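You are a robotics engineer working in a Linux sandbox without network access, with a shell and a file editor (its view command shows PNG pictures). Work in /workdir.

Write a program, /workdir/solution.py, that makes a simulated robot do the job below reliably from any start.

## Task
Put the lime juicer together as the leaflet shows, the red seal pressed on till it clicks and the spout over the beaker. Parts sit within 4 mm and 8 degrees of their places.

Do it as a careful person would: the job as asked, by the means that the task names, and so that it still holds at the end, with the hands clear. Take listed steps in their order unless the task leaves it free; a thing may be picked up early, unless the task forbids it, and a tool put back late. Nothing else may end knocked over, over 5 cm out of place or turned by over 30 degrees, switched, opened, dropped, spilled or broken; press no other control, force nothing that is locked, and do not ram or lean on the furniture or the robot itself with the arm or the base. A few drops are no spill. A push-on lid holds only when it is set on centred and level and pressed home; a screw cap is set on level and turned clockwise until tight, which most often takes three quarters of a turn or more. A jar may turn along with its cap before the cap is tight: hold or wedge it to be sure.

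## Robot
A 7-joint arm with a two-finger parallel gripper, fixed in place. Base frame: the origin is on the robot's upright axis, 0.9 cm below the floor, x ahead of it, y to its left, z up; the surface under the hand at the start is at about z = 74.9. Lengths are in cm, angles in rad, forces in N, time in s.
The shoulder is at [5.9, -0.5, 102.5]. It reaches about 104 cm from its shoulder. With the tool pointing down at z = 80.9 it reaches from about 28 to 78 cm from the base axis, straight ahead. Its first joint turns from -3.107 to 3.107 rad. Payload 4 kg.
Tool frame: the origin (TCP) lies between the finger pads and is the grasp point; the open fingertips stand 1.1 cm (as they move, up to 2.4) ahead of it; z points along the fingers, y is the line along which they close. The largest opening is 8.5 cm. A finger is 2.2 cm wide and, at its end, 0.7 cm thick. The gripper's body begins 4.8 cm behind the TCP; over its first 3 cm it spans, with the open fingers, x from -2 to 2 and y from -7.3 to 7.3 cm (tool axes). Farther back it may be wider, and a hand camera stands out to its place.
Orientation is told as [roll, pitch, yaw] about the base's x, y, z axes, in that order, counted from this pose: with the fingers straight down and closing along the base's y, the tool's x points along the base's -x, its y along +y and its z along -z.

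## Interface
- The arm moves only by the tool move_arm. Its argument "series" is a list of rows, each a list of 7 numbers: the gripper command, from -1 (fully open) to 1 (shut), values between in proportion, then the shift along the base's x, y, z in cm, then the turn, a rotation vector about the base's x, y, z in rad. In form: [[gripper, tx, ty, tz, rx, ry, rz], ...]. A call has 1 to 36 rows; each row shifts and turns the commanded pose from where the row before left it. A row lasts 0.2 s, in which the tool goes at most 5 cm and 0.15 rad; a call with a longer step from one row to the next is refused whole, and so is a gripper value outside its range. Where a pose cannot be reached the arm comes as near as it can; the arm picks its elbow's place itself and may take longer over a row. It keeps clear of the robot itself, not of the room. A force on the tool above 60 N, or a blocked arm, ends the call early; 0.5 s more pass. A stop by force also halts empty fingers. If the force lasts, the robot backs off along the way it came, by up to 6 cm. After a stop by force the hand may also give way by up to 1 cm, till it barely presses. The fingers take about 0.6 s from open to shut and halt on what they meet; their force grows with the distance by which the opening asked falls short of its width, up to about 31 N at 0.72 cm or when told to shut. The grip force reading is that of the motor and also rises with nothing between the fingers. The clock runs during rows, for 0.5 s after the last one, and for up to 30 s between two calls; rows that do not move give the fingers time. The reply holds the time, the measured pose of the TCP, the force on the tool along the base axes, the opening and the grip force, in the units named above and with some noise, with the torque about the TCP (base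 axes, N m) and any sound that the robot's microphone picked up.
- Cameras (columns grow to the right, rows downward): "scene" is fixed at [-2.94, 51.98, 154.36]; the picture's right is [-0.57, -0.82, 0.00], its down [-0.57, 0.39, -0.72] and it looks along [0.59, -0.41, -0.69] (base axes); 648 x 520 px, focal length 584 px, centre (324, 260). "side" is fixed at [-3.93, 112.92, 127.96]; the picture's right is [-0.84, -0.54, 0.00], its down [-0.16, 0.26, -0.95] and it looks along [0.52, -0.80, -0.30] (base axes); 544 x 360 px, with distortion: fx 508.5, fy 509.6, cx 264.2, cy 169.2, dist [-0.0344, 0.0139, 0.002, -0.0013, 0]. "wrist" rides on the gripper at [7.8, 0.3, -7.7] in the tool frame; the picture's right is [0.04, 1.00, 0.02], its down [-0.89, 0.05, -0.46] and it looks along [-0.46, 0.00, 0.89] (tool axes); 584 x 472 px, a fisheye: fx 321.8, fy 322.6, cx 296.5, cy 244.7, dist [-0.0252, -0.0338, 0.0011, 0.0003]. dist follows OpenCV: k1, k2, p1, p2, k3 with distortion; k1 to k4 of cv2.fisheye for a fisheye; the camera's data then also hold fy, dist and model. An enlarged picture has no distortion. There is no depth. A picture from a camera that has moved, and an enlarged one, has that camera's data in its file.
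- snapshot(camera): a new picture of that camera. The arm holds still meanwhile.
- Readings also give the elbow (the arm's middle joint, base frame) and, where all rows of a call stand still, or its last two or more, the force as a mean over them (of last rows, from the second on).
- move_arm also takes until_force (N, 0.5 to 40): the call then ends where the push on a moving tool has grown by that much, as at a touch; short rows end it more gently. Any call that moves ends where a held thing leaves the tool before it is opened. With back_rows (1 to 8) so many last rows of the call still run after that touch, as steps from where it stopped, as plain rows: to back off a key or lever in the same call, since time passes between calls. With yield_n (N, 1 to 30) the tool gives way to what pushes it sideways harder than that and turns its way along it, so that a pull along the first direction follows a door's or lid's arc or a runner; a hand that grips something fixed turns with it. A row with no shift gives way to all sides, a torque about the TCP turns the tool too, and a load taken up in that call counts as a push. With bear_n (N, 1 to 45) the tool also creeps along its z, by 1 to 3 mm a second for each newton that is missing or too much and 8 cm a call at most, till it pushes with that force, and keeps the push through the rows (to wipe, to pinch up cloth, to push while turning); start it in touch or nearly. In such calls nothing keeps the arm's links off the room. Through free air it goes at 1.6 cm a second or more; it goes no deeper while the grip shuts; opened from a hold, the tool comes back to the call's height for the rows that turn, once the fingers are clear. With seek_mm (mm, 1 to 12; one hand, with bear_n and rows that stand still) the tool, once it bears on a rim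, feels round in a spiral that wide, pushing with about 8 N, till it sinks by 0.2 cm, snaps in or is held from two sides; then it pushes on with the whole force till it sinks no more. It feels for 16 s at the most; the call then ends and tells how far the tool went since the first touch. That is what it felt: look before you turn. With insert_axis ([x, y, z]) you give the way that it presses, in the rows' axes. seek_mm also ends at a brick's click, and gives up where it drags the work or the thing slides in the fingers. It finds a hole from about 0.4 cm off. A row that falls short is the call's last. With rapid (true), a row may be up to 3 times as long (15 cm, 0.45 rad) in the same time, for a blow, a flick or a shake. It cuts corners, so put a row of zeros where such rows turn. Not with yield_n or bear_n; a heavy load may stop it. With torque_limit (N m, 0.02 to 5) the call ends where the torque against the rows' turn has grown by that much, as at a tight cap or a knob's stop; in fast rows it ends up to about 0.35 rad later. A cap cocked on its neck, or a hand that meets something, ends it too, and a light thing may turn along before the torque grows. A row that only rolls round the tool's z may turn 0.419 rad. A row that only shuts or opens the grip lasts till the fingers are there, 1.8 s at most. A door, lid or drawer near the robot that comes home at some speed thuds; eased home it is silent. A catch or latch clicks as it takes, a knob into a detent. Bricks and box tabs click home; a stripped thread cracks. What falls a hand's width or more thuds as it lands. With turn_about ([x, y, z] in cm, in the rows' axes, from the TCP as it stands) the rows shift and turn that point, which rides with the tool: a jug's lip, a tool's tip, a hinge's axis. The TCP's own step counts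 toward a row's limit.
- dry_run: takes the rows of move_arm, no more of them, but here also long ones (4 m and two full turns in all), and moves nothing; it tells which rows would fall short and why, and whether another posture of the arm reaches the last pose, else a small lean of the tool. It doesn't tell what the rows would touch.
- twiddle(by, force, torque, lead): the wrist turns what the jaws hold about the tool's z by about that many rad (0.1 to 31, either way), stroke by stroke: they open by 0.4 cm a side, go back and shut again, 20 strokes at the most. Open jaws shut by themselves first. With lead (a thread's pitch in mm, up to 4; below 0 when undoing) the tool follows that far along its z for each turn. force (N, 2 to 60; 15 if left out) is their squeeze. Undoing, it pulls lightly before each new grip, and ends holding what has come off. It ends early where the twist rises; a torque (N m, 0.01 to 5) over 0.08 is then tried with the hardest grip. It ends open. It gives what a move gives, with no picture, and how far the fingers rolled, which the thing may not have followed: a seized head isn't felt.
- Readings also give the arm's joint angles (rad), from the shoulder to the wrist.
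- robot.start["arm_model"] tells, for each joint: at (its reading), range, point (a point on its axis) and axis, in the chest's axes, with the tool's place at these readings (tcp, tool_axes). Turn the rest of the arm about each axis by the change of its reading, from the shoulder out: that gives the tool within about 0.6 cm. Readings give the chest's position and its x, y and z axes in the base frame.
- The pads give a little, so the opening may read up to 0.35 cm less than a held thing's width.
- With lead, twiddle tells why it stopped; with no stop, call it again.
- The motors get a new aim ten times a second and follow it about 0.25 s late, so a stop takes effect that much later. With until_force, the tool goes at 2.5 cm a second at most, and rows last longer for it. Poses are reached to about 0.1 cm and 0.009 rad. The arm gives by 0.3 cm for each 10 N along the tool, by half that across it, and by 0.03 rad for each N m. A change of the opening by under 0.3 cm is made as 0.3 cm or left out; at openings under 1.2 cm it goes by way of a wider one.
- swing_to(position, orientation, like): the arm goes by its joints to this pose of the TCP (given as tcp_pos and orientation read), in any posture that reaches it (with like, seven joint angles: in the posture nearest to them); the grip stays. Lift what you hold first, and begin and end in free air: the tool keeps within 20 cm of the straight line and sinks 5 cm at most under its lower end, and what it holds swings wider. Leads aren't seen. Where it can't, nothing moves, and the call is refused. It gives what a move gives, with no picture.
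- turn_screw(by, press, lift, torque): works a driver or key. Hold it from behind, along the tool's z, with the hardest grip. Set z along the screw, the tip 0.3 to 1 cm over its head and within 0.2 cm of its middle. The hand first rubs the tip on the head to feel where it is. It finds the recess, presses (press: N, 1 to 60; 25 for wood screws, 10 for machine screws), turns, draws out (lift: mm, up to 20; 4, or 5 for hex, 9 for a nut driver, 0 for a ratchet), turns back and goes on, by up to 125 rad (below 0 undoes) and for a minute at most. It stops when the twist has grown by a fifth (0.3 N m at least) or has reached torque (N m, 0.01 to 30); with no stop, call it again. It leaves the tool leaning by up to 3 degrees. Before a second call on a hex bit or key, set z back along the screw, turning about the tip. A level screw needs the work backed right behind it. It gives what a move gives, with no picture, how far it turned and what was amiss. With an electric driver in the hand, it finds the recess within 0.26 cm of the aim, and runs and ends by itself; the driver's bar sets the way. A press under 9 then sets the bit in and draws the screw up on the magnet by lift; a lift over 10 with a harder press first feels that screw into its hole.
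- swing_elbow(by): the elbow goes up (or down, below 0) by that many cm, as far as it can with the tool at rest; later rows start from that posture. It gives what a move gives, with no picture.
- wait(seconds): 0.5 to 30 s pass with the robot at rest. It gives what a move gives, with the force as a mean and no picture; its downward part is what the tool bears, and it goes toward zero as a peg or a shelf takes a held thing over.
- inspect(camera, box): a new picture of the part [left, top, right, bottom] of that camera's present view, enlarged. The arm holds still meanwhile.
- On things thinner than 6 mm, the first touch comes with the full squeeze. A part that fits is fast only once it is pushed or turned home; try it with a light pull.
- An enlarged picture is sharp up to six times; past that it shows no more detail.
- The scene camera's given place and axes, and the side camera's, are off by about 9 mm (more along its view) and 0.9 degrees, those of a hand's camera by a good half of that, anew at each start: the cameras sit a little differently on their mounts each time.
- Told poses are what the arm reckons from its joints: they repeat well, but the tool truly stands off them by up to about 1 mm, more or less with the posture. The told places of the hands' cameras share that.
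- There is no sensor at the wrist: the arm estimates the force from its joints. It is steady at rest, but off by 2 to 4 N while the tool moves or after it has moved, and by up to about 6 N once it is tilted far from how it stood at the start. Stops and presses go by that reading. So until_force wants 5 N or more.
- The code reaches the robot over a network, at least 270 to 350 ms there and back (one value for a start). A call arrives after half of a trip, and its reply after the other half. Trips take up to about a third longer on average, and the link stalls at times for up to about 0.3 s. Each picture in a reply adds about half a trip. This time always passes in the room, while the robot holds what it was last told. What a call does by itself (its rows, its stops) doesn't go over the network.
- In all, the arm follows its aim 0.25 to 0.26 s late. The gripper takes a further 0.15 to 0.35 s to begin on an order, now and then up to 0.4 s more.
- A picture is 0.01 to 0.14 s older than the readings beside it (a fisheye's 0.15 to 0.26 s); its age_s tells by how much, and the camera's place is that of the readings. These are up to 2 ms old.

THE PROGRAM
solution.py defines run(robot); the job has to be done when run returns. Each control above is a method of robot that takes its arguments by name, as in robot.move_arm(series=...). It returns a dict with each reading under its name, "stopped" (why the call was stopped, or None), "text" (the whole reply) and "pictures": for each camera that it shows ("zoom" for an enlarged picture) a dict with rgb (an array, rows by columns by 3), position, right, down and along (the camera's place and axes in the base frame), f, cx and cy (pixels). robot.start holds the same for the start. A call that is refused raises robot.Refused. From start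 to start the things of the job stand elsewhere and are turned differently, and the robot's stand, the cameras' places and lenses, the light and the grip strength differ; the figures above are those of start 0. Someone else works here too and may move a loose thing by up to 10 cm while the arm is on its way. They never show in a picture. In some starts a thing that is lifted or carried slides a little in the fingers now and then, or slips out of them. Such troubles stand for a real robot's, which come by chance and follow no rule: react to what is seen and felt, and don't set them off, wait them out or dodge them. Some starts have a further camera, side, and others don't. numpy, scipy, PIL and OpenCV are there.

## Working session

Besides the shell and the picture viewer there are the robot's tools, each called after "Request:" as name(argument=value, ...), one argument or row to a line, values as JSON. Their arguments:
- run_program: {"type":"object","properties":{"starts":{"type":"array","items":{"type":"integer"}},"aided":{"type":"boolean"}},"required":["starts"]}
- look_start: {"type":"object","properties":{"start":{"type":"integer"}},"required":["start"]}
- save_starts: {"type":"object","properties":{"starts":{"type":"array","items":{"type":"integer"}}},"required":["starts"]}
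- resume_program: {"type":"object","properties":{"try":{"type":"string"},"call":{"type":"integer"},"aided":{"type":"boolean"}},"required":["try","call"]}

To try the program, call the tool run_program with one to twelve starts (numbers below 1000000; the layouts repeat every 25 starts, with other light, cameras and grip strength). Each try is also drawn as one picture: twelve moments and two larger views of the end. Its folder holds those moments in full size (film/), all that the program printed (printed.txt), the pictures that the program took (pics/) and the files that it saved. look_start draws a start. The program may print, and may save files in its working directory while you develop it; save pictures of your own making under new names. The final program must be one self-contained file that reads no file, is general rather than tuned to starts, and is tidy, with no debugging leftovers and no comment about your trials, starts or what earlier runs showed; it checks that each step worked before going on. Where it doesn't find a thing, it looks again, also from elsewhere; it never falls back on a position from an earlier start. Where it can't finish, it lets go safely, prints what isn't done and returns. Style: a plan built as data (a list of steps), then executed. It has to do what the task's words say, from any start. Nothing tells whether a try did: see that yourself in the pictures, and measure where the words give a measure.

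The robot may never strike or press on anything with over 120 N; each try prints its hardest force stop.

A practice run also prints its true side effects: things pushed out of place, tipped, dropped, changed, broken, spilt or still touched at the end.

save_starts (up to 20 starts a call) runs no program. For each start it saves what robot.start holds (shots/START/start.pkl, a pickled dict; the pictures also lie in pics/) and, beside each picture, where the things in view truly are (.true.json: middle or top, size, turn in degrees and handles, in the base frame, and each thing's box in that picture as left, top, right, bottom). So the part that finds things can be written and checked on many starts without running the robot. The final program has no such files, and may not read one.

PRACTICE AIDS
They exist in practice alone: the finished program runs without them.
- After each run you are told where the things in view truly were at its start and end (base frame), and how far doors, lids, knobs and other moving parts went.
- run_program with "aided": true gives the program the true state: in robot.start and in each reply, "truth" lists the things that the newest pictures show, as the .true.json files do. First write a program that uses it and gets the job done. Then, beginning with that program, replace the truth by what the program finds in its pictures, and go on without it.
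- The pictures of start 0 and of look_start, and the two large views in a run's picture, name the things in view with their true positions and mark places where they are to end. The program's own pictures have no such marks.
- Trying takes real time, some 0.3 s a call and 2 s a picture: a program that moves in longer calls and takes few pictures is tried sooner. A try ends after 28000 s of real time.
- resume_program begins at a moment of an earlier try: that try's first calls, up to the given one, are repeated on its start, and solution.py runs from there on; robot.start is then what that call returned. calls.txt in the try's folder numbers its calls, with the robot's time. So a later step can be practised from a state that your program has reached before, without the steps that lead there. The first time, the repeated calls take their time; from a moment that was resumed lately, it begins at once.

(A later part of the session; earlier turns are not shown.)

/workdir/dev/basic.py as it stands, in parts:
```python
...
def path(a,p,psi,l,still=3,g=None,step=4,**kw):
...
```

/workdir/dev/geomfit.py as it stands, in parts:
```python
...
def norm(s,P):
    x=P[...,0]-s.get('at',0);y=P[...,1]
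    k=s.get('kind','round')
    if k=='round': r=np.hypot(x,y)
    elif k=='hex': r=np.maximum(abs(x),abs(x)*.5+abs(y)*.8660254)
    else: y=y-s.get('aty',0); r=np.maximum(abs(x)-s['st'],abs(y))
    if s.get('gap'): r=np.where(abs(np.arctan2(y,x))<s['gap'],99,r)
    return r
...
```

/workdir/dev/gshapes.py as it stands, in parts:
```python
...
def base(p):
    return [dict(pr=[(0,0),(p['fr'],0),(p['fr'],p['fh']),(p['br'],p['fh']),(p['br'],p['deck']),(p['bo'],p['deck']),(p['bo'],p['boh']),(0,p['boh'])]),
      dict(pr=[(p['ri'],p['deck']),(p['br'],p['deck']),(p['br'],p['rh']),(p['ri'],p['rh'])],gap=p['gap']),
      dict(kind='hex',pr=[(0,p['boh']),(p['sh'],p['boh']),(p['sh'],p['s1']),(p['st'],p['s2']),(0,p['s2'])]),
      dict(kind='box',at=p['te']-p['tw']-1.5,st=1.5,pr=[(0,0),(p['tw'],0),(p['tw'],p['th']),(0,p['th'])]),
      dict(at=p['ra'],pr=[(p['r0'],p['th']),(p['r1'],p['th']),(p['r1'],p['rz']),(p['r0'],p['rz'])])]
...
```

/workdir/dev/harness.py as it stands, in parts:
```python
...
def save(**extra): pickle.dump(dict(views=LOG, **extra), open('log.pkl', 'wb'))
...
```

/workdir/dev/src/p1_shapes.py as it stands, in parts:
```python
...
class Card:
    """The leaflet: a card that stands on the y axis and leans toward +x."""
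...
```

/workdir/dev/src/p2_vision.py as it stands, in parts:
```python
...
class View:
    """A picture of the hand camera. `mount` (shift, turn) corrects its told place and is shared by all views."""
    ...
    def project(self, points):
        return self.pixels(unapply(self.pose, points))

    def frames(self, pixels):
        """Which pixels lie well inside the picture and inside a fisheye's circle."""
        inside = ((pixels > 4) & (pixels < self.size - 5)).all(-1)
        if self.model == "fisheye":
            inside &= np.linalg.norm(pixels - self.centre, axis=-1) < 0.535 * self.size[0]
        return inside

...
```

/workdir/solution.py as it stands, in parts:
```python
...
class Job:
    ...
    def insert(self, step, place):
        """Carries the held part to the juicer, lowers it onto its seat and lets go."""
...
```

```bash
cd /workdir && grep -n "^PLAN" -A32 solution.py | cut -c1-170 && cat > dev/check034.py <<'E'
import numpy as np
# start: base(x,y,z,yaw), beaker z at start, then end poses: beaker,bowl,sieve,coupling,cone,guard,lid,seal
D={
1021:[(71.8,-4.0,81.3,35),(77.2,-.3,78.3,0),(70.3,-5.1,87.1,35),(68.9,-6,89.1,0),(68.9,-6.1,88.6,-25),(69,-6.1,90.5,35),(68.9,-6,91.9,0),(68.9,-6,95.4,0),(68.9,-6.1,86.6,0)],
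1022:[(60.5,-14.3,82.3,-99),(59.7,-20.3,79.5,0),(60.8,-12.5,87.7,-98),(61,-11,89.6,0),(61,-11,89.2,-38),(61.1,-11,90.9,-38),(61.1,-11,92.3,0),(61.1,-11,95.6,0),(61,-10.9,87.3,0)],
1023:[(52.6,-24.3,81.1,-86),(53,-30.4,78.2,0),(52.6,-22.6,86.5,-86),(52.5,-20.9,88.4,0),(52.4,-21,88,94),(52.5,-21,89.7,-86),(52.5,-20.9,91,0),(52.5,-21,94.4,0),(52.4,-21,86.1,0)],
1024:[(60.1,-19,81.6,165),(53.9,-17.3,78.7,0),(62,-19.4,87.3,165),(63.6,-19.9,89.3,0),(63.5,-19.8,88.9,-15),(63.6,-19.9,90.7,-14),(63.6,-19.9,92.1,0),(63.5,-19.9,95.6,0),(63.5,-19.8,86.9,0)],
1025:[(67.7,-1.2,83.1,114),(65.1,4.8,80,0),(68.5,-2.9,88.8,114),(69.1,-4.4,90.8,0),(69.1,-4.4,90.4,54),(69.1,-4.4,92.2,54),(69.1,-4.4,93.6,0),(69.1,-4.4,97.1,0),(69.1,-4.4,88.4,0)],
1026:[(59.9,-.7,81.8,-180),(53.6,-.7,78.9,0),(61.7,-.6,87.5,180),(63.3,-.7,89.5,0),(63.3,-.7,89,-180),(63.4,-.7,90.8,120),(63.3,-.7,92.2,0),(63.4,-.8,95.7,0),(63.4,-.7,87,0)],
1027:[(54.5,-20.4,81.1,87),(54.8,-14,78.1,0),(54.3,-22.3,86.7,87),(54.3,-23.9,88.7,0),(54.3,-23.8,88.2,-93),(54.4,-23.9,90,-33),(54.3,-23.9,91.4,0),(54.4,-23.9,94.9,0)],
1028:[(64.9,-7.8,81.6,65),(67.6,-2,78.7,0),(64.2,-9.4,87,65),(63.5,-10.9,89,0),(63.5,-10.9,88.5,-115),(63.5,-10.9,90.3,-115),(63.5,-10.9,91.7,0),(63.6,-10.9,95,0),(63.5,-10.9,86.6,0)],
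1029:[(64.9,-19.3,82.7,-90),(65,-25.9,79.7,0),(65,-17.4,88.5,-90),(65,-15.7,90.6,0),(64.9,-15.7,90.1,30),(64.9,-15.7,92,90),(65.1,-15.7,93.4,0),(65.1,-15.6,97,0),(64.9,-15.7,88.1,0)],
1030:[(68.2,-17.4,81.7,-58),(71.5,-22.8,78.8,0),(67.3,-15.9,87.2,-59),(66.5,-14.6,89.1,0),(66.4,-14.6,88.7,-58),(66.4,-14.6,90.5,62),(66.4,-14.5,91.8,0),(66.4,-14.6,95.2,0),(66.4,-14.5,86.8,0)],
1031:[(64.7,-8.4,81.1,-92),(64.5,-14.7,78.1,0),(64.7,-6.5,86.7,-92),(64.8,-4.9,88.7,0),(64.7,-4.9,88.3,28),(64.8,-4.9,90,-152),(64.8,-4.9,91.5,0),(64.7,-4.9,94.9,0),(64.8,-5,86.3,0)],
1032:[(61,-2.8,83.3,-107),(59.2,-9,80.2,0),(61.7,-1,89.1,-107),(62.1,.6,91.1,0),(62.1,.7,90.7,-47),(62.2,.7,92.6,-107),(62.2,.6,94,0),(62.2,.6,97.6,0),(62.1,.7,88.7,0)]}
seal0={1021:73.6,1022:75.0,1023:73.7,1024:74.0,1025:75.3,1026:74.2,1027:73.5,1028:74.1,1029:74.9,1030:74.2,1031:73.5,1032:75.4}
import sys; sys.path.insert(0,'/workdir'); import solution as S
seat={s.part:s.seat for s in S.PLAN}
mid={'beaker':(0,4.25),'bowl':(1.7,2.1),'sieve':(0,1.55),'coupling':(0,1.6),'cone':(0,2.25),'guard':(0,2.5),'lid':(0,1.75),'seal':(0,.45)}
for k,v in D.items():
    b=np.array(v[0]); s=(b[2]-seal0[k])/(8.3-.45); u=np.array([np.cos(np.radians(b[3])),np.sin(np.radians(b[3])),0])
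    o=b[:3]-3.6*s*u-[0,0,8.3*s]; out=[]
    for n,p in zip(mid,v[1:]):
        want=o+s*((seat[n][0]+mid[n][0])*u+[0,0,seat[n][2]+mid[n][1]])
        per={'bowl':360,'coupling':60,'cone':60}.get(n)
        out.append(f"{n} {10*np.linalg.norm(p[:3]-want):.1f}"+(f"/{(p[3]-b[3]+per/2)%per-per/2:.0f}deg" if per else ""))
    print(k,f"s={s:.3f}",*out,sep='  ')
E
python dev/check034.py
```

```text
1275:PLAN = [
1276-    Step("beaker", "base", (10.2, 0, 1.0), 0.6,
1277-         (Grip(5.6, 5.6, 8.5), Grip(5.6, 6.6, 8.5, cost=0.3), Grip(5.6, 4.6, 8.5, on_head=True)),
1278-         tilts=(ON_SIDE, ON_HEAD), steady=0.25, hover=(13.7, 0, 8.5)),
1279-    Step("seal", "base", (0, 0, 13.2), 3.4,
1280-         (Grip(2.6, 0.15, 0.85, soft=0.27), Grip(2.6, -0.6, 0.85, cost=4.0, past=0.9, soft=0.27)),
1281-         clicks=True, tilts=(0.9, ON_SIDE), steady=0.9),
1282-    Step("bowl", "base", (0, 0, 12.0), 2.2,
1283-         (Grip(3.7, 0.75, 2.6), Grip(0.3, 2.2, 4.2, offset=5.85, cost=2.0),
1284-          Grip(4.85, 3.25, 4.17, offset=3.45, on_head=True)),
1285-         period=2 * np.pi, tilts=(0.75, 1.05, ON_SIDE, 2.7, ON_HEAD), steady=1.28, lying=ON_HEAD),
1286-    Step("sieve", "bowl", (0, 0, 14.55), 1.7,
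1287-         (Grip(0.25, 2.15, 3.1, offset=5.45), Grip(3.85, 1.9, 3.1, offset=3.55, on_head=True)),
1288-         tilts=(0.75, 1.05, 2.7, ON_HEAD), steady=1.4, lying=ON_HEAD),
1289-    Step("coupling", "base", (0, 0, 14.1), 2.5,
1290-         (Grip(2.0, 1.3, 3.0), Grip(2.3, 0.4, 3.0, cost=4.0, heading=0.0, past=0.75),
1291-          Grip(2.0, 1.0, 3.1, past=0.9, on_head=True)),
1292-         period=np.pi / 3, tilts=(ON_SIDE, ON_HEAD), steady=0.25),
1293-    Step("cone", "coupling", (0, 0, 15.3), 2.0, (Grip(5.5, 0.15, 1.1, heading=np.pi / 12),),
1294-         period=np.pi / 6, tilts=(0.9, ON_SIDE, 2.25), steady=0.8, lying=2.25),
1295-    Step("guard", "sieve", (0, 0, 16.5), 1.1, (Grip(0.3, 2.8, 4.9, offset=5.85),)),
1296-    Step("lid", "guard", (0, 0, 20.85), 0.65, (Grip(2.6, 1.8, 3.4),), tilts=(0.75, 1.05, 2.7, ON_HEAD)),
1297-]
1298-
1299-
1300-# ---------------------------------------------------------------- choosing a grasp
1301-
1302-SPARES = (2.0, 1.2, 0.7)  # by how much the fingers may open wider than a part; the first is liked best
1303-EDGE = Grip(1.1, 3.7, 6.1, on_head=True)  # the pads on the lid's two faces; these heights count along its radius
1304-EDGE_OPENING = 4.2
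1305-
1306-
1307-@dataclass
1021  s=0.981  beaker 1.0  bowl 1.2/0deg  sieve 1.5  coupling 0.9/0deg  cone 1.7/0deg  guard 1.1  lid 0.8  seal 0.9
1022  s=0.930  beaker 1.8  bowl 0.6/1deg  sieve 0.5  coupling 0.3/1deg  cone 0.8/1deg  guard 0.9  lid 0.8  seal 1.0
1023  s=0.943  beaker 1.1  bowl 1.7/0deg  sieve 1.5  coupling 1.2/0deg  cone 2.0/0deg  guard 2.3  lid 2.4  seal 1.0
1024  s=0.968  beaker 0.8  bowl 1.7/0deg  sieve 2.0  coupling 1.7/0deg  cone 2.0/1deg  guard 1.9  lid 1.6  seal 1.6
1025  s=0.994  beaker 1.0  bowl 0.7/0deg  sieve 1.0  coupling 1.0/0deg  cone 1.3/0deg  guard 1.6  lid 2.3  seal 0.9
1026  s=0.968  beaker 1.0  bowl 1.4/0deg  sieve 1.7  coupling 0.9/0deg  cone 0.5/0deg  guard 0.9  lid 1.2  seal 0.3
1027  s=0.968  beaker 0.6  bowl 1.2/0deg  sieve 0.6  coupling 1.0/0deg  cone 1.0/0deg  guard 0.6  lid 1.0
1028  s=0.955  beaker 0.9  bowl 1.6/0deg  sieve 0.8  coupling 1.8/0deg  cone 1.5/0deg  guard 1.4  lid 3.0  seal 1.2
1029  s=0.994  beaker 1.1  bowl 1.1/0deg  sieve 1.8  coupling 0.5/0deg  cone 1.1/0deg  guard 2.1  lid 2.5  seal 0.9
1030  s=0.955  beaker 0.7  bowl 0.8/-1deg  sieve 1.8  coupling 1.4/0deg  cone 1.2/0deg  guard 1.3  lid 2.0  seal 0.3
1031  s=0.968  beaker 1.0  bowl 0.9/0deg  sieve 0.6  coupling 1.3/0deg  cone 0.6/0deg  guard 0.5  lid 1.3  seal 0.9
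1032  s=1.006  beaker 2.1  bowl 1.5/0deg  sieve 0.9  coupling 0.7/0deg  cone 1.5/0deg  guard 1.7  lid 1.8  seal 0.6
```

View /workdir/runs/034_start1023/film.png

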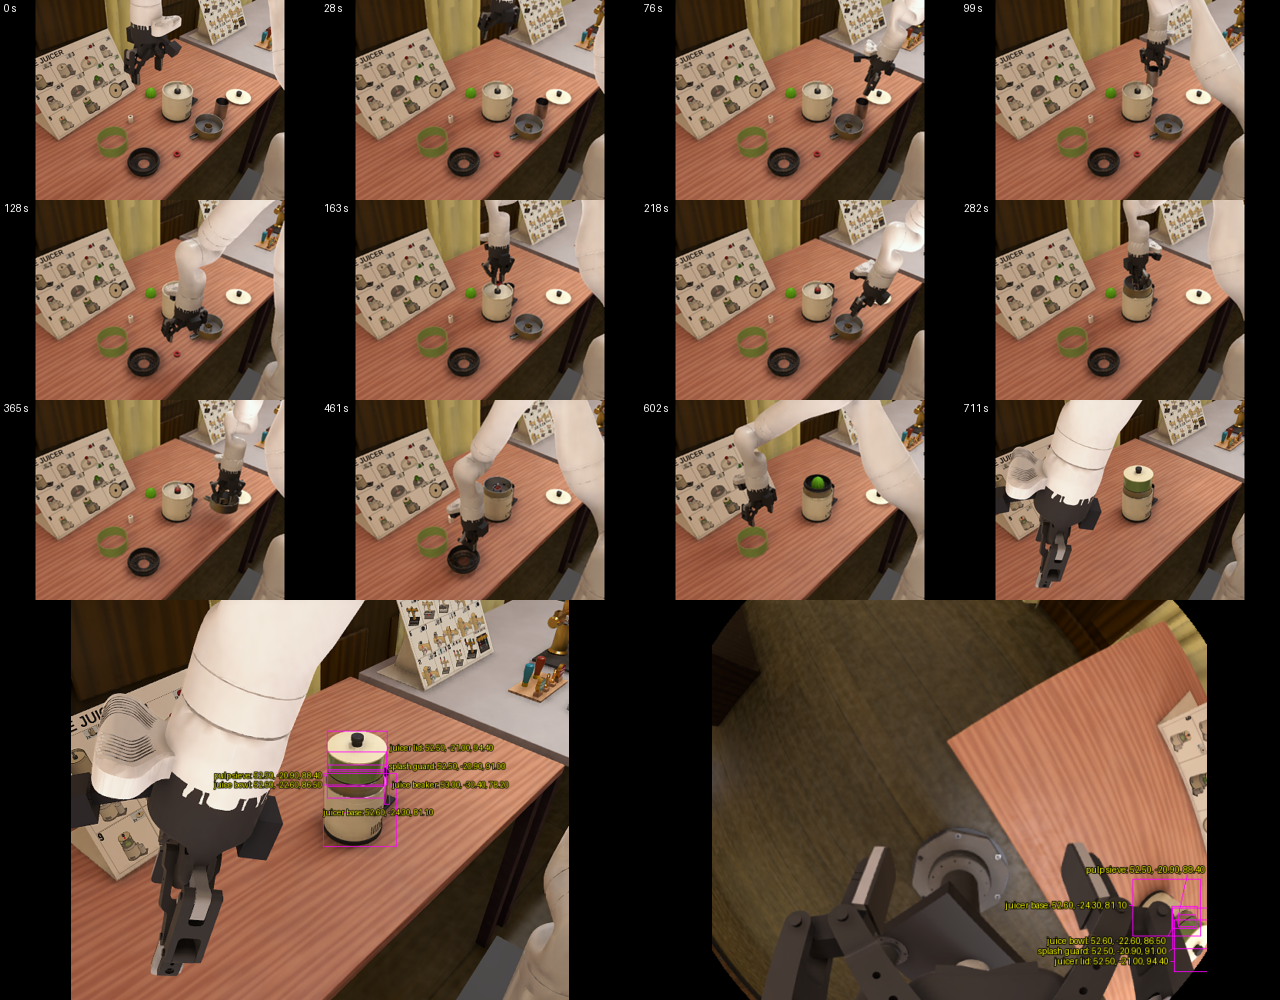

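```bash
cd /workdir && python - <<'E'
from PIL import Image, ImageDraw
import numpy as np, glob, json, cv2
W=Image.new('RGB',(1600,800))
for i,r in enumerate(['033_start1009','033_start1012','033_start1018','034_start1027']):
    c=[]
    for f in sorted(glob.glob(f'runs/{r}/pics/*_zoom.png')):
        a=np.array(Image.open(f).convert('RGB')).astype(float)
        red=((a[...,0]>2.2*a[...,1])&(a[...,0]>1.8*a[...,2])&(a[...,0]>60))[150:434,150:434].mean()
        if red>.06: c.append(f)
    print(r,[x[-12:-9] for x in c])
    for j,f in enumerate(c[-2:]):
        im=Image.open(f).convert('RGB').resize((400,400)); ImageDraw.Draw(im).text((5,5),r+' '+f[-12:-9],fill='yellow'); W.paste(im,(400*i,400*j))
W.save('/tmp/a.png')
E
cat runs/034_start1027/pics/000_scene.json; grep -n "def find_leaflet" -A28 solution.py
```

```text
033_start1009 ['073', '075', '080', '086', '090', '111', '114']
033_start1012 ['070', '074', '078', '115', '117']
033_start1018 ['068', '071', '075', '103', '105', '108', '111', '123', '135', '163', '165']
034_start1027 ['069', '072', '076', '084', '088', '089', '114', '117', '178']
{"position": [17.6, 35.53, 166.98], "right": [-0.706, -0.7082, 0.0], "down": [-0.5768, 0.575, -0.5802], "along": [0.4109, -0.4096, -0.8145], "f": 565.5, "cx": 324.0, "cy": 260.0, "age_s": 0.095}812:    def find_leaflet(self):
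813-        """The leaflet is the large pale card at the table's far side."""
814-        card = SHAPES["leaflet"].solids[0]
815-        rim = [(side, rise, side * 0.08, 0) for side in (1, -1) for rise in (0.1, 0.3, 0.5)]
816-        rim += [(side, 0, 0, -0.05) for side in np.linspace(-0.9, 0.9, 7)]
817-        inside, outside = ((np.array(rim)[:, :2] + way * np.array(rim)[:, 2:]) @ [card.across, card.slope]
818-                           for way in (-1, 1))
819-        x, y, yaw = (grid.ravel() for grid in np.mgrid[58:104:1.0, -40:60:2.0, -0.42:0.43:0.06])
820-        places = np.c_[x, y, np.full(len(x), self.room.table)]
821-        turns = Rotation.from_rotvec(yaw[:, None] * UP).as_matrix()
822-        total = weight = 0
823-        for view, cues in zip(self.views, self.cues):
824-            pixels = [view.project(points @ turns.transpose(0, 2, 1) + places[:, None]).astype(int)
825-                      for points in (inside, outside)]
826-            shown = view.frames(pixels[0]) & view.frames(pixels[1])
827-            pale = [cues["pale"][spots[..., 1] * shown, spots[..., 0] * shown] for spots in pixels]
828-            total, weight = total + pale[0] - pale[1], weight + shown
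829-        scores = (total / (weight + 0.7)).mean(1)
830-        best = scores.argmax()
831-        guess = Body("leaflet", pose(places[best], UP * yaw[best]), 1.0)
832-        return Fit(guess, self.views, doubt(shift=0.8, yaw=0.04, size=0.03)).body
833-
834-
835-def has_its_colour(part, view, wood):
836-    mask = view.cover([part])
837-    return (mask * colour_cues(view.rgb, wood)[PATCHES[part.name][0]]).sum() >= 0.12 * mask.sum()
838-
839-
840-def fit_any_way(part, tilts, views, others):
```

View /tmp/a.png

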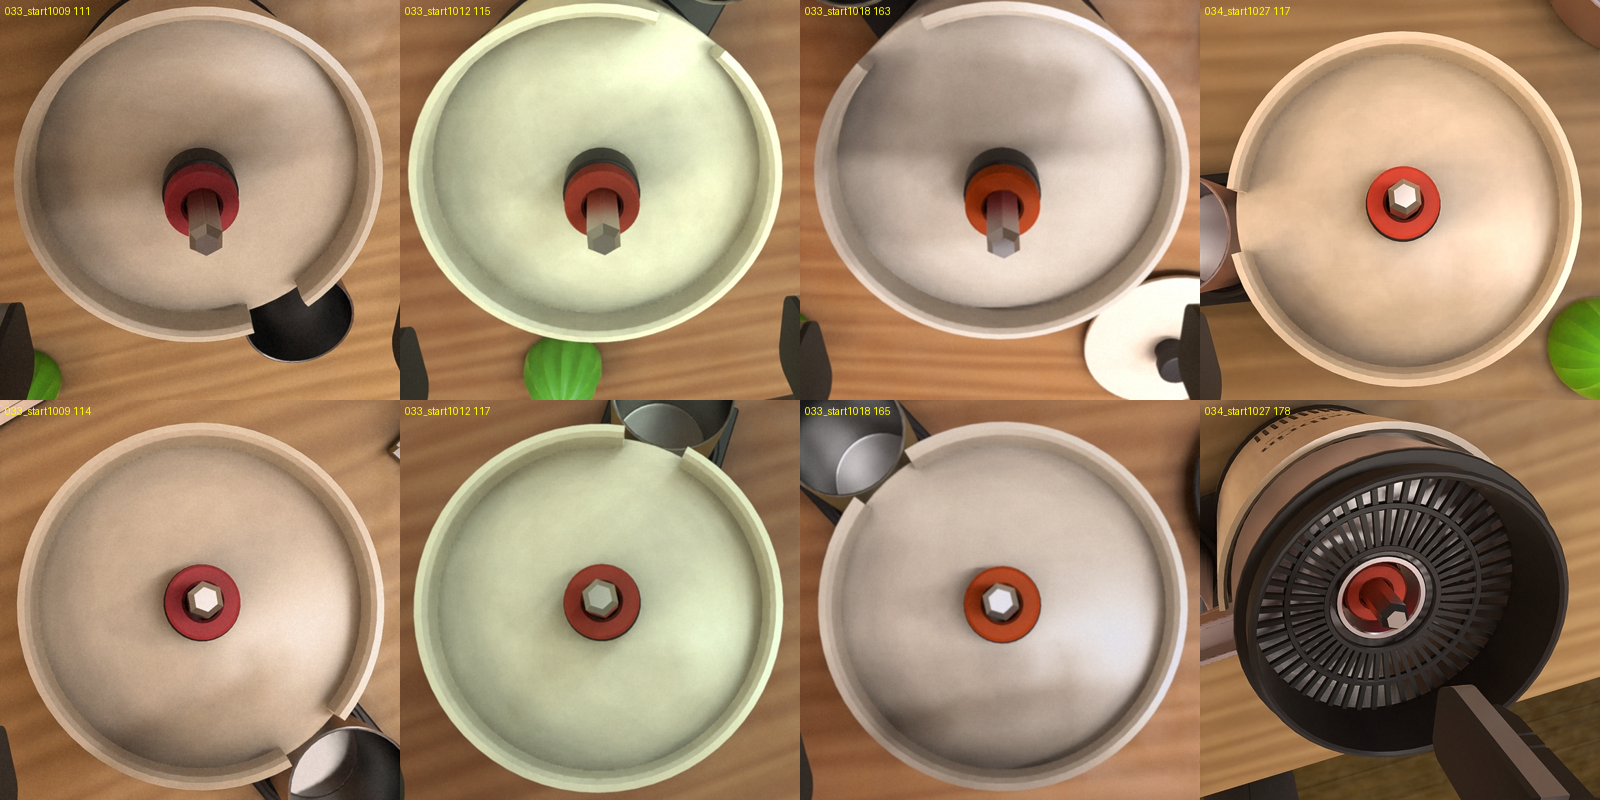

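```bash
cd /workdir && ls dev | tr '\n' ' '; grep -l -i leaflet dev/*.py *.py; grep -n '"leaflet"' solution.py | head -4; grep -n "^class Card" -A22 solution.py; grep -n "^class View" -A45 solution.py; cat runs/034_start1027/pics/002_wrist.json
```

```text
__pycache__ ba.py basic.py capture.py check034.py ed.py exp.py exp_drop.py exp_flip.py exp_head.py exp_lever.py exp_near.py exp_slip.py final_v1.py geomfit.py gshapes.py harness.py scenepics.py slipstat.py src src_v1 src_v2 src_v3 src_v4 t_audit.py t_cover.py t_detect.py t_flip.py t_grasp.py t_hunt.py t_lying.py t_profile.py t_push.py t_spots.py tools.py trace.py dev/capture.py
dev/final_v1.py
dev/t_detect.py
dev/t_push.py
dev/tools.py
dev/trace.py
solution.py
288:    "leaflet": Shape(Card(), repeat=2 * np.pi),
359:            stride = 1.0 if self.name == "leaflet" else 0.07
814:        card = SHAPES["leaflet"].solids[0]
831:        guess = Body("leaflet", pose(places[best], UP * yaw[best]), 1.0)
223:class Card:
224-    """The leaflet: a card that stands on the y axis and leans toward +x."""
225-
226-    HALF, DEPTH, HEIGHT = 21.5, 18.6, 27.2
227-    opaque = True
228-
229-    def __init__(self):
230-        self.slope = np.array([self.DEPTH, 0, self.HEIGHT])
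231-        self.across = np.array([0, self.HALF, 0])
232-        self.normal = unit(np.array([-self.HEIGHT, 0, self.DEPTH]))
233-
234-    def gap(self, points, upright=True):
235-        return np.maximum.reduce([points @ self.normal, abs(points[..., 1]) - self.HALF,
236-                                  points[..., 2] - self.HEIGHT, points[..., 0] - self.DEPTH])
237-
238-    def contains(self, points):
239-        return self.gap(points) < -0.3
240-
241-    def edges(self, eye):
242-        corners = [self.across, -self.across, self.slope - self.across, self.slope + self.across]
243-        for k in range(-2, 2):
244-            face = corners[k + 2] - corners[k + 1]
245-            yield line_samples(corners[k], corners[k + 1], face, face)
417:class View:
418-    """A picture of the hand camera. `mount` (shift, turn) corrects its told place and is shared by all views."""
419-
420-    def __init__(self, picture, mount):
421-        self.rgb = np.asarray(picture["rgb"], np.uint8)
422-        self.size = np.array(self.rgb.shape[1::-1])
423-        self.focal = np.array([picture["f"], picture.get("fy", picture["f"])])
424-        self.centre = np.array([picture["cx"], picture["cy"]]) - 0.5
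425-        self.model, self.dist = picture.get("model"), picture.get("dist")
426-        axes = np.c_[picture["right"], picture["down"], picture["along"]]
427-        self.told = pose(picture["position"], Rotation.from_matrix(axes).as_rotvec())
428-        self.mount = mount
429-        self.tool = self.opening = self.held = None  # what the hand hides
430-        self._edge_gaps = None
431-
432-    @property
433-    def pose(self):
434-        return self.told @ pose(self.mount[:3], self.mount[3:])
435-
436-    def pixels(self, local):
437-        """Pixels of points given in the camera's frame."""
438-        flat = local[..., :2] / np.maximum(local[..., 2:], 1e-3)
439-        if self.model == "fisheye":
440-            radius = np.hypot(flat[..., 0], flat[..., 1]) + 1e-9
441-            angle = np.arctan(radius)
442-            flat = flat * (angle * np.polyval([*self.dist[::-1], 1], angle ** 2) / radius)[..., None]
443-        elif self.model:
444-            flat = flat * np.polyval([*self.dist[1::-1], 1], np.minimum((flat ** 2).sum(-1), 3))[..., None]
445-        return flat * self.focal + self.centre
446-
447-    def project(self, points):
448-        return self.pixels(unapply(self.pose, points))
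449-
450-    def frames(self, pixels):
451-        """Which pixels lie well inside the picture and inside a fisheye's circle."""
452-        inside = ((pixels > 4) & (pixels < self.size - 5)).all(-1)
453-        if self.model == "fisheye":
454-            inside &= np.linalg.norm(pixels - self.centre, axis=-1) < 0.535 * self.size[0]
455-        return inside
456-
457-    def shows(self, points, bodies=()):
458-        """Which points are in the picture and hidden neither by the hand nor by the bodies."""
459-        eye = self.pose[:3, 3]
460-        seen = self.frames(self.project(points))
461-        local = unapply(self.tool, points)
462-        rays = unapply(self.tool, eye) - local
{"position": [43.84, -38.19, 124.77], "right": [-0.7762, -0.6304, 0.008], "down": [-0.6305, 0.7761, -0.0156], "along": [0.0036, -0.0171, -0.9998], "f": 314.6, "cx": 289.0, "cy": 250.2, "fy": 315.4, "dist": [-0.0112, -0.0233, 0.0029, 0.0001], "model": "fisheye", "age_s": 0.181}
```

```bash
cd /workdir && cat > dev/t_leaflets.py <<'E'
import sys, glob, json, types, numpy as np, cv2
from PIL import Image, ImageDraw
sys.path.insert(0,'/workdir'); import solution as S
def load(f):
    p=json.load(open(f[:-3]+'json')); p['rgb']=np.array(Image.open(f).convert('RGB')); return S.View(p,np.zeros(6))
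card=S.Card()
def one(r):
    views=[load(f) for f in sorted(glob.glob(r+'/pics/*_wrist.png'))[:6]]
    fixed=[load(f) for f in glob.glob(r+'/pics/000_s*.png')]
    rim=[(s,h,s*.08,0) for s in (1,-1) for h in (.1,.3,.5,.8)]+[(s,0,0,-.05) for s in np.linspace(-.9,.9,7)]
    ins,out=((np.array(rim)[:,:2]+w*np.array(rim)[:,2:])@[card.across,card.slope] for w in (-1,1))
    x,y,yaw=(g.ravel() for g in np.mgrid[58:104:1.,-40:60:1.5,-.42:.43:.06]); P=np.c_[x,y,0*x+74.]
    R=S.Rotation.from_rotvec(yaw[:,None]*S.UP).as_matrix(); tot=wt=0
    wood=np.median(np.concatenate([v.rgb[150:300,200:400].reshape(-1,3) for v in views]),0)
    for v in views+fixed:
        a=v.rgb.astype(float); pale=np.clip(cv2.GaussianBlur(a.min(-1),(0,0),1)/np.percentile(a.min(-1),97),0,1)**2
        px=[v.project(q@R.transpose(0,2,1)+P[:,None]).astype(int) for q in (ins,out)]
        sh=v.frames(px[0])&v.frames(px[1]); pl=[pale[s[...,1]*sh,s[...,0]*sh] for s in px]; tot=tot+pl[0]-pl[1]; wt=wt+sh
    b=(tot/(wt+.7)).mean(1).argmax()
    u,h=np.meshgrid(np.linspace(1.08,-1.08,480),np.linspace(1.03,-.05,370))
    pts=(u[...,None]*card.across+h[...,None]*card.slope)@R[b].T+P[b]
    best=np.zeros(u.shape); img=np.zeros((*u.shape,3),np.uint8)
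    for v in views+fixed:
        px=v.project(pts).astype(np.float32); q=np.minimum(np.linalg.norm(np.gradient(px,axis=0),axis=-1),np.linalg.norm(np.gradient(px,axis=1),axis=-1))*v.frames(px)
        w=cv2.remap(v.rgb,px[...,0],px[...,1],cv2.INTER_CUBIC); m=q>best*1.1
        if m.any(): img[m]=np.clip(w[m]*(225/np.percentile(w[q>0],85,axis=0)),0,255); best[m]=q[m]
    im=Image.fromarray(img); ImageDraw.Draw(im).text((400,4),r[-4:],fill='red'); return im
for run in ('033','034'):
    W=Image.new('RGB',(1920,1110))
    for i,r in enumerate(sorted(glob.glob(f'runs/{run}_start*'))): W.paste(one(r),(480*(i%4),370*(i//4)))
    W.save(f'/tmp/leaf{run}.png')
E
timeout 550 python dev/t_leaflets.py
```

```text
(no output)
```

View /tmp/leaf034.png

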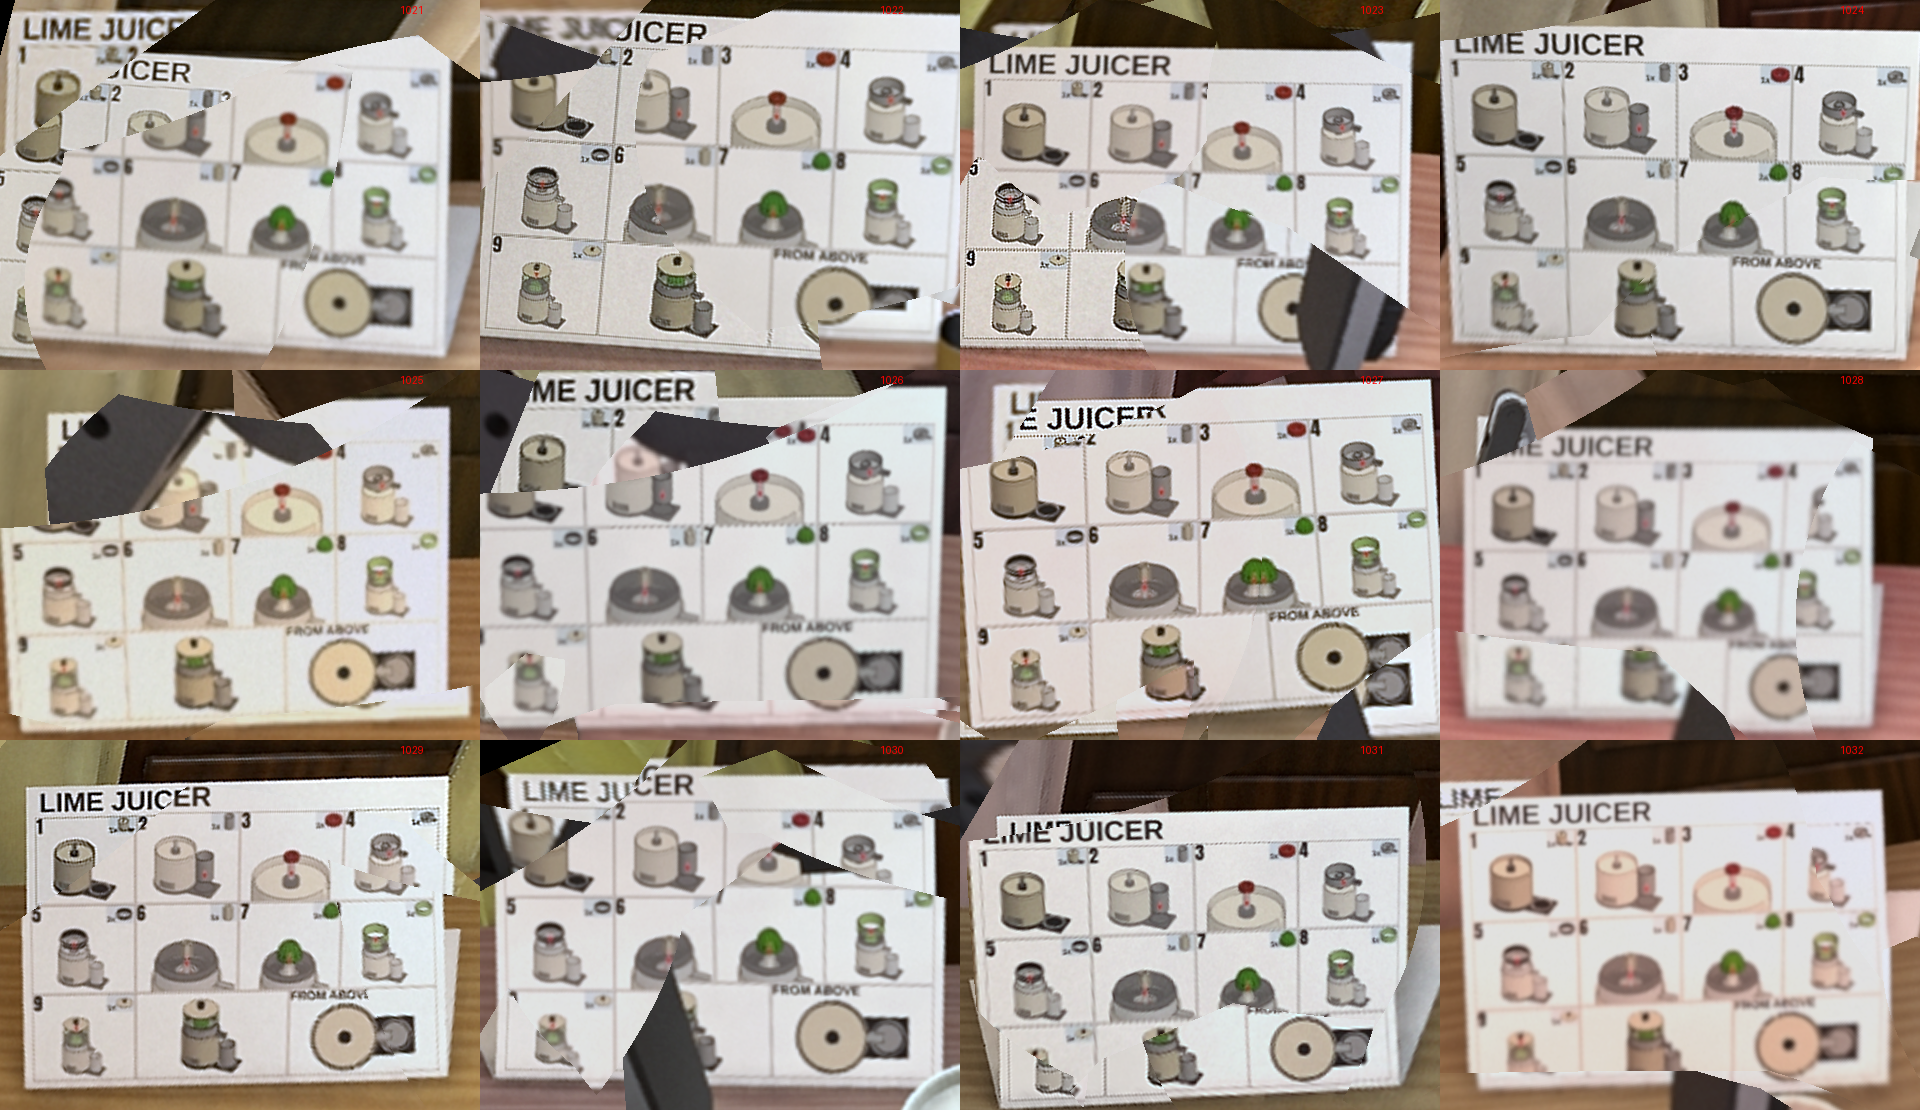

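View /tmp/leaf033.png

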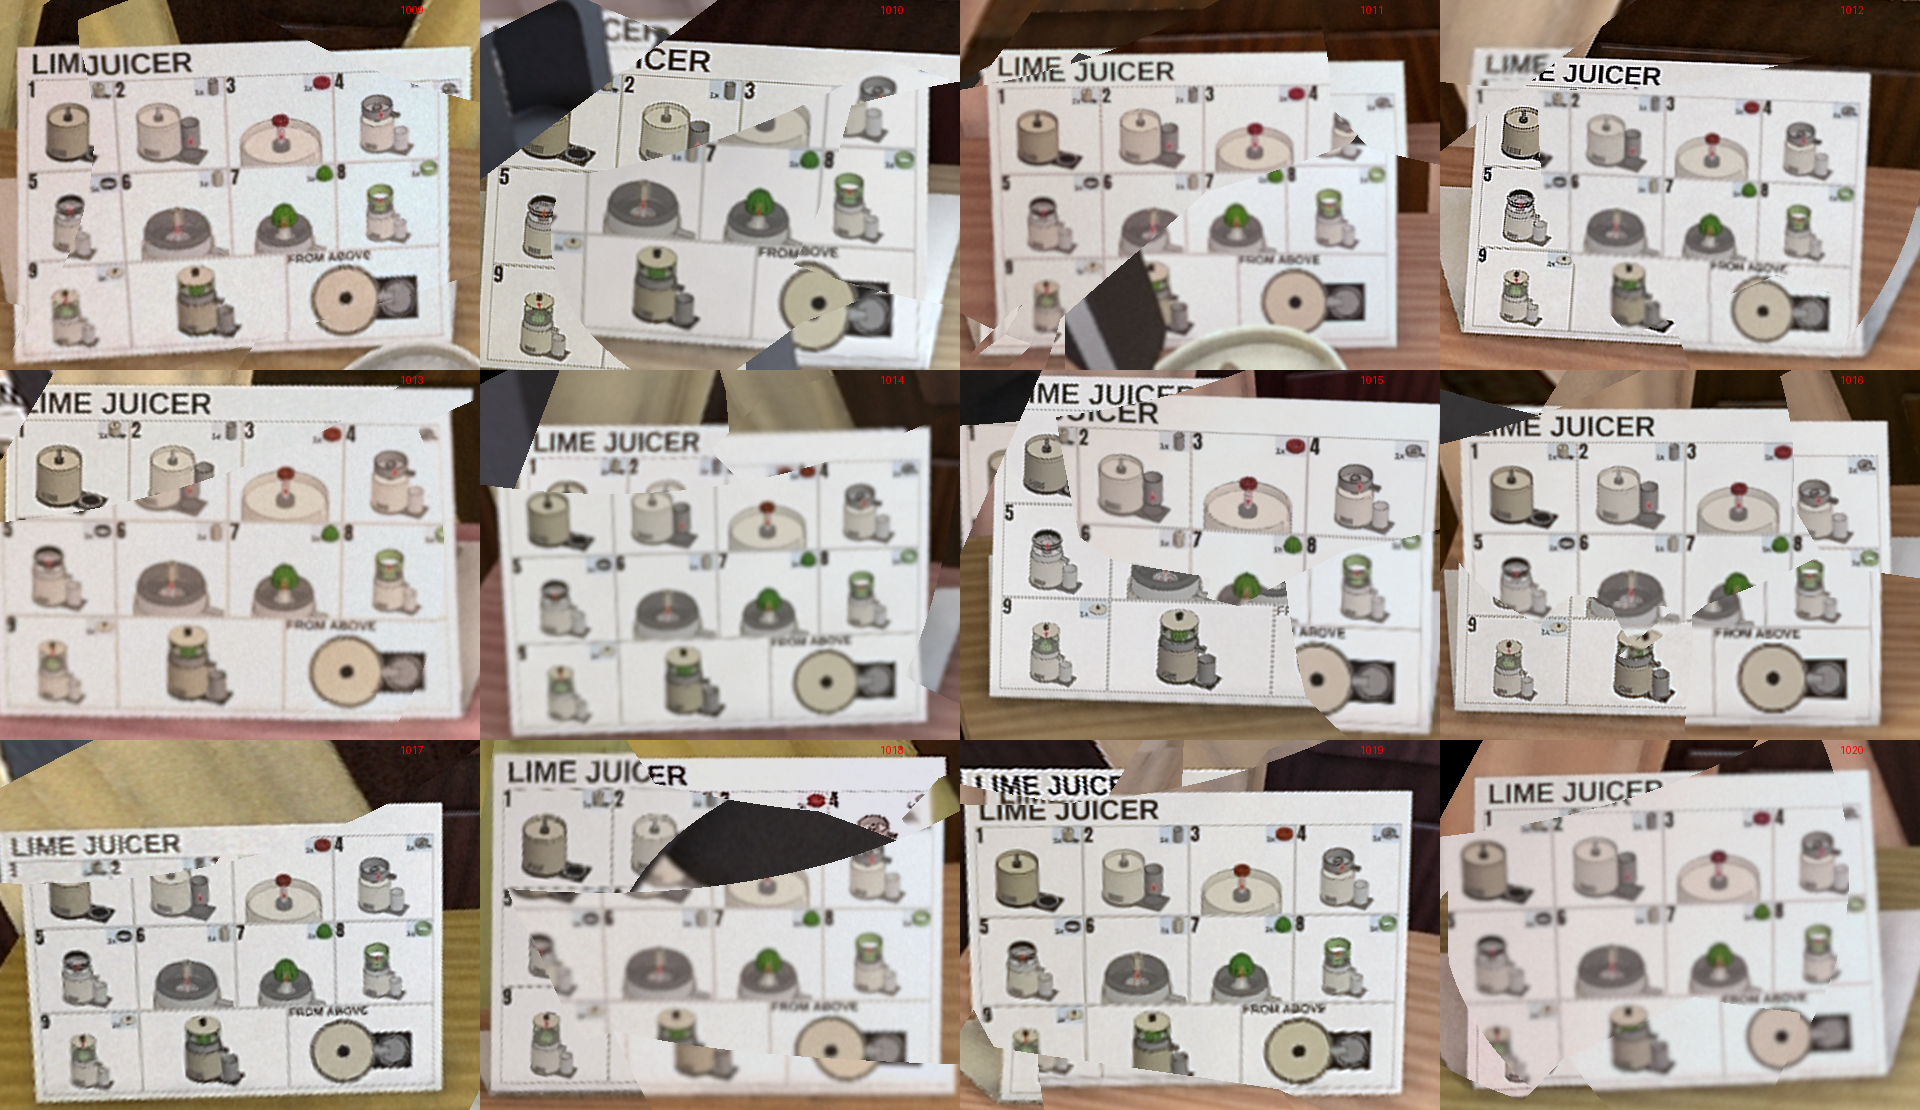

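Request:
run_program(
  starts=[1033],
  aided=false,
)

```text
start 1033: the program ran to its end; ended at 539 s after 283 calls; force stops 0; side effects: none; picture: runs/035_start1033/film.png
truly, at the start (base frame, cm): juicer base middle [63.3, -10.0, 81.6], turned -110.0 degrees; juice beaker middle [46.6, -14.9, 77.8], turned -35.0 degrees; juice bowl middle [53.1, 16.1, 75.7], turned 144.0 degrees; pulp sieve middle [83.3, -30.9, 75.2], turned -21.0 degrees; drive coupling middle [79.0, -9.5, 75.2], turned 9.0 degrees; reamer cone middle [46.9, -1.3, 75.9], turned 9.0 degrees; splash guard middle [69.2, 21.3, 76.1], turned 121.0 degrees; juicer lid middle [54.6, -31.0, 75.4], turned 77.0 degrees; shaft seal middle [42.9, -10.4, 74.2], turned -160.0 degrees
truly, at the end (base frame, cm): juicer base middle [63.3, -10.0, 81.6], turned -110.0 degrees; juice beaker middle [61.3, -15.8, 78.7], turned -130.0 degrees; juice bowl middle [64.0, -8.3, 87.1], turned -111.0 degrees; pulp sieve middle [64.6, -6.8, 89.1], turned -28.0 degrees; drive coupling middle [64.5, -6.8, 88.6], turned -50.0 degrees; reamer cone middle [64.6, -6.8, 90.4], turned 10.0 degrees; splash guard middle [64.6, -6.8, 91.8], turned 101.0 degrees; juicer lid middle [64.7, -6.8, 95.1], turned 101.0 degrees; shaft seal middle [64.5, -6.8, 86.7], turned -143.0 degrees
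The juicer is put together.
```

```bash
cd /workdir && cmp solution.py dev/final_v1.py && echo unchanged; sed -n 1,30p solution.py; echo ---; grep -nE "truth|open\(|pickle|json|imwrite|\.save\(|np\.load|time\.sleep|\.wait\(|TODO|debug|trial|start [0-9]" solution.py; echo ---; grep -n "print(" solution.py
```

```text
unchanged
"""Puts the lime juicer together as its leaflet shows.

The hand camera finds each thing by matching its edges to a model of its shape.
Each step of PLAN picks one part, measures how it sits in the fingers, sets it
on its seat and looks whether it sits there. Units: cm, rad, N.
"""
from contextlib import suppress
from dataclasses import dataclass, replace
from functools import cache
from itertools import product

import cv2
import numpy as np
from numpy.linalg import inv as inverse
from scipy.ndimage import gaussian_filter1d
from scipy.spatial.transform import Rotation

# ---------------------------------------------------------------- poses

UP = np.array([0.0, 0.0, 1.0])
FLIP = np.diag([1.0, -1.0, -1.0])
FAR = 4.0  # clearances are counted up to this distance


def pose(position=(0, 0, 0), turn=(0, 0, 0)):
    """4 x 4 matrix from a position and a rotation vector."""
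    matrix = np.eye(4)
    matrix[:3, :3] = Rotation.from_rotvec(turn).as_matrix()
    matrix[:3, 3] = position
    return matrix
---
---
1972:                print(f"{step.part}: {str(trouble).partition(';')[0]}")
1994:            print(f"The last look failed: {trouble}")
2007:            print("The juicer is put together.")
2009:    print("Not done:", ", ".join(step.part for step in job.steps_left))
```

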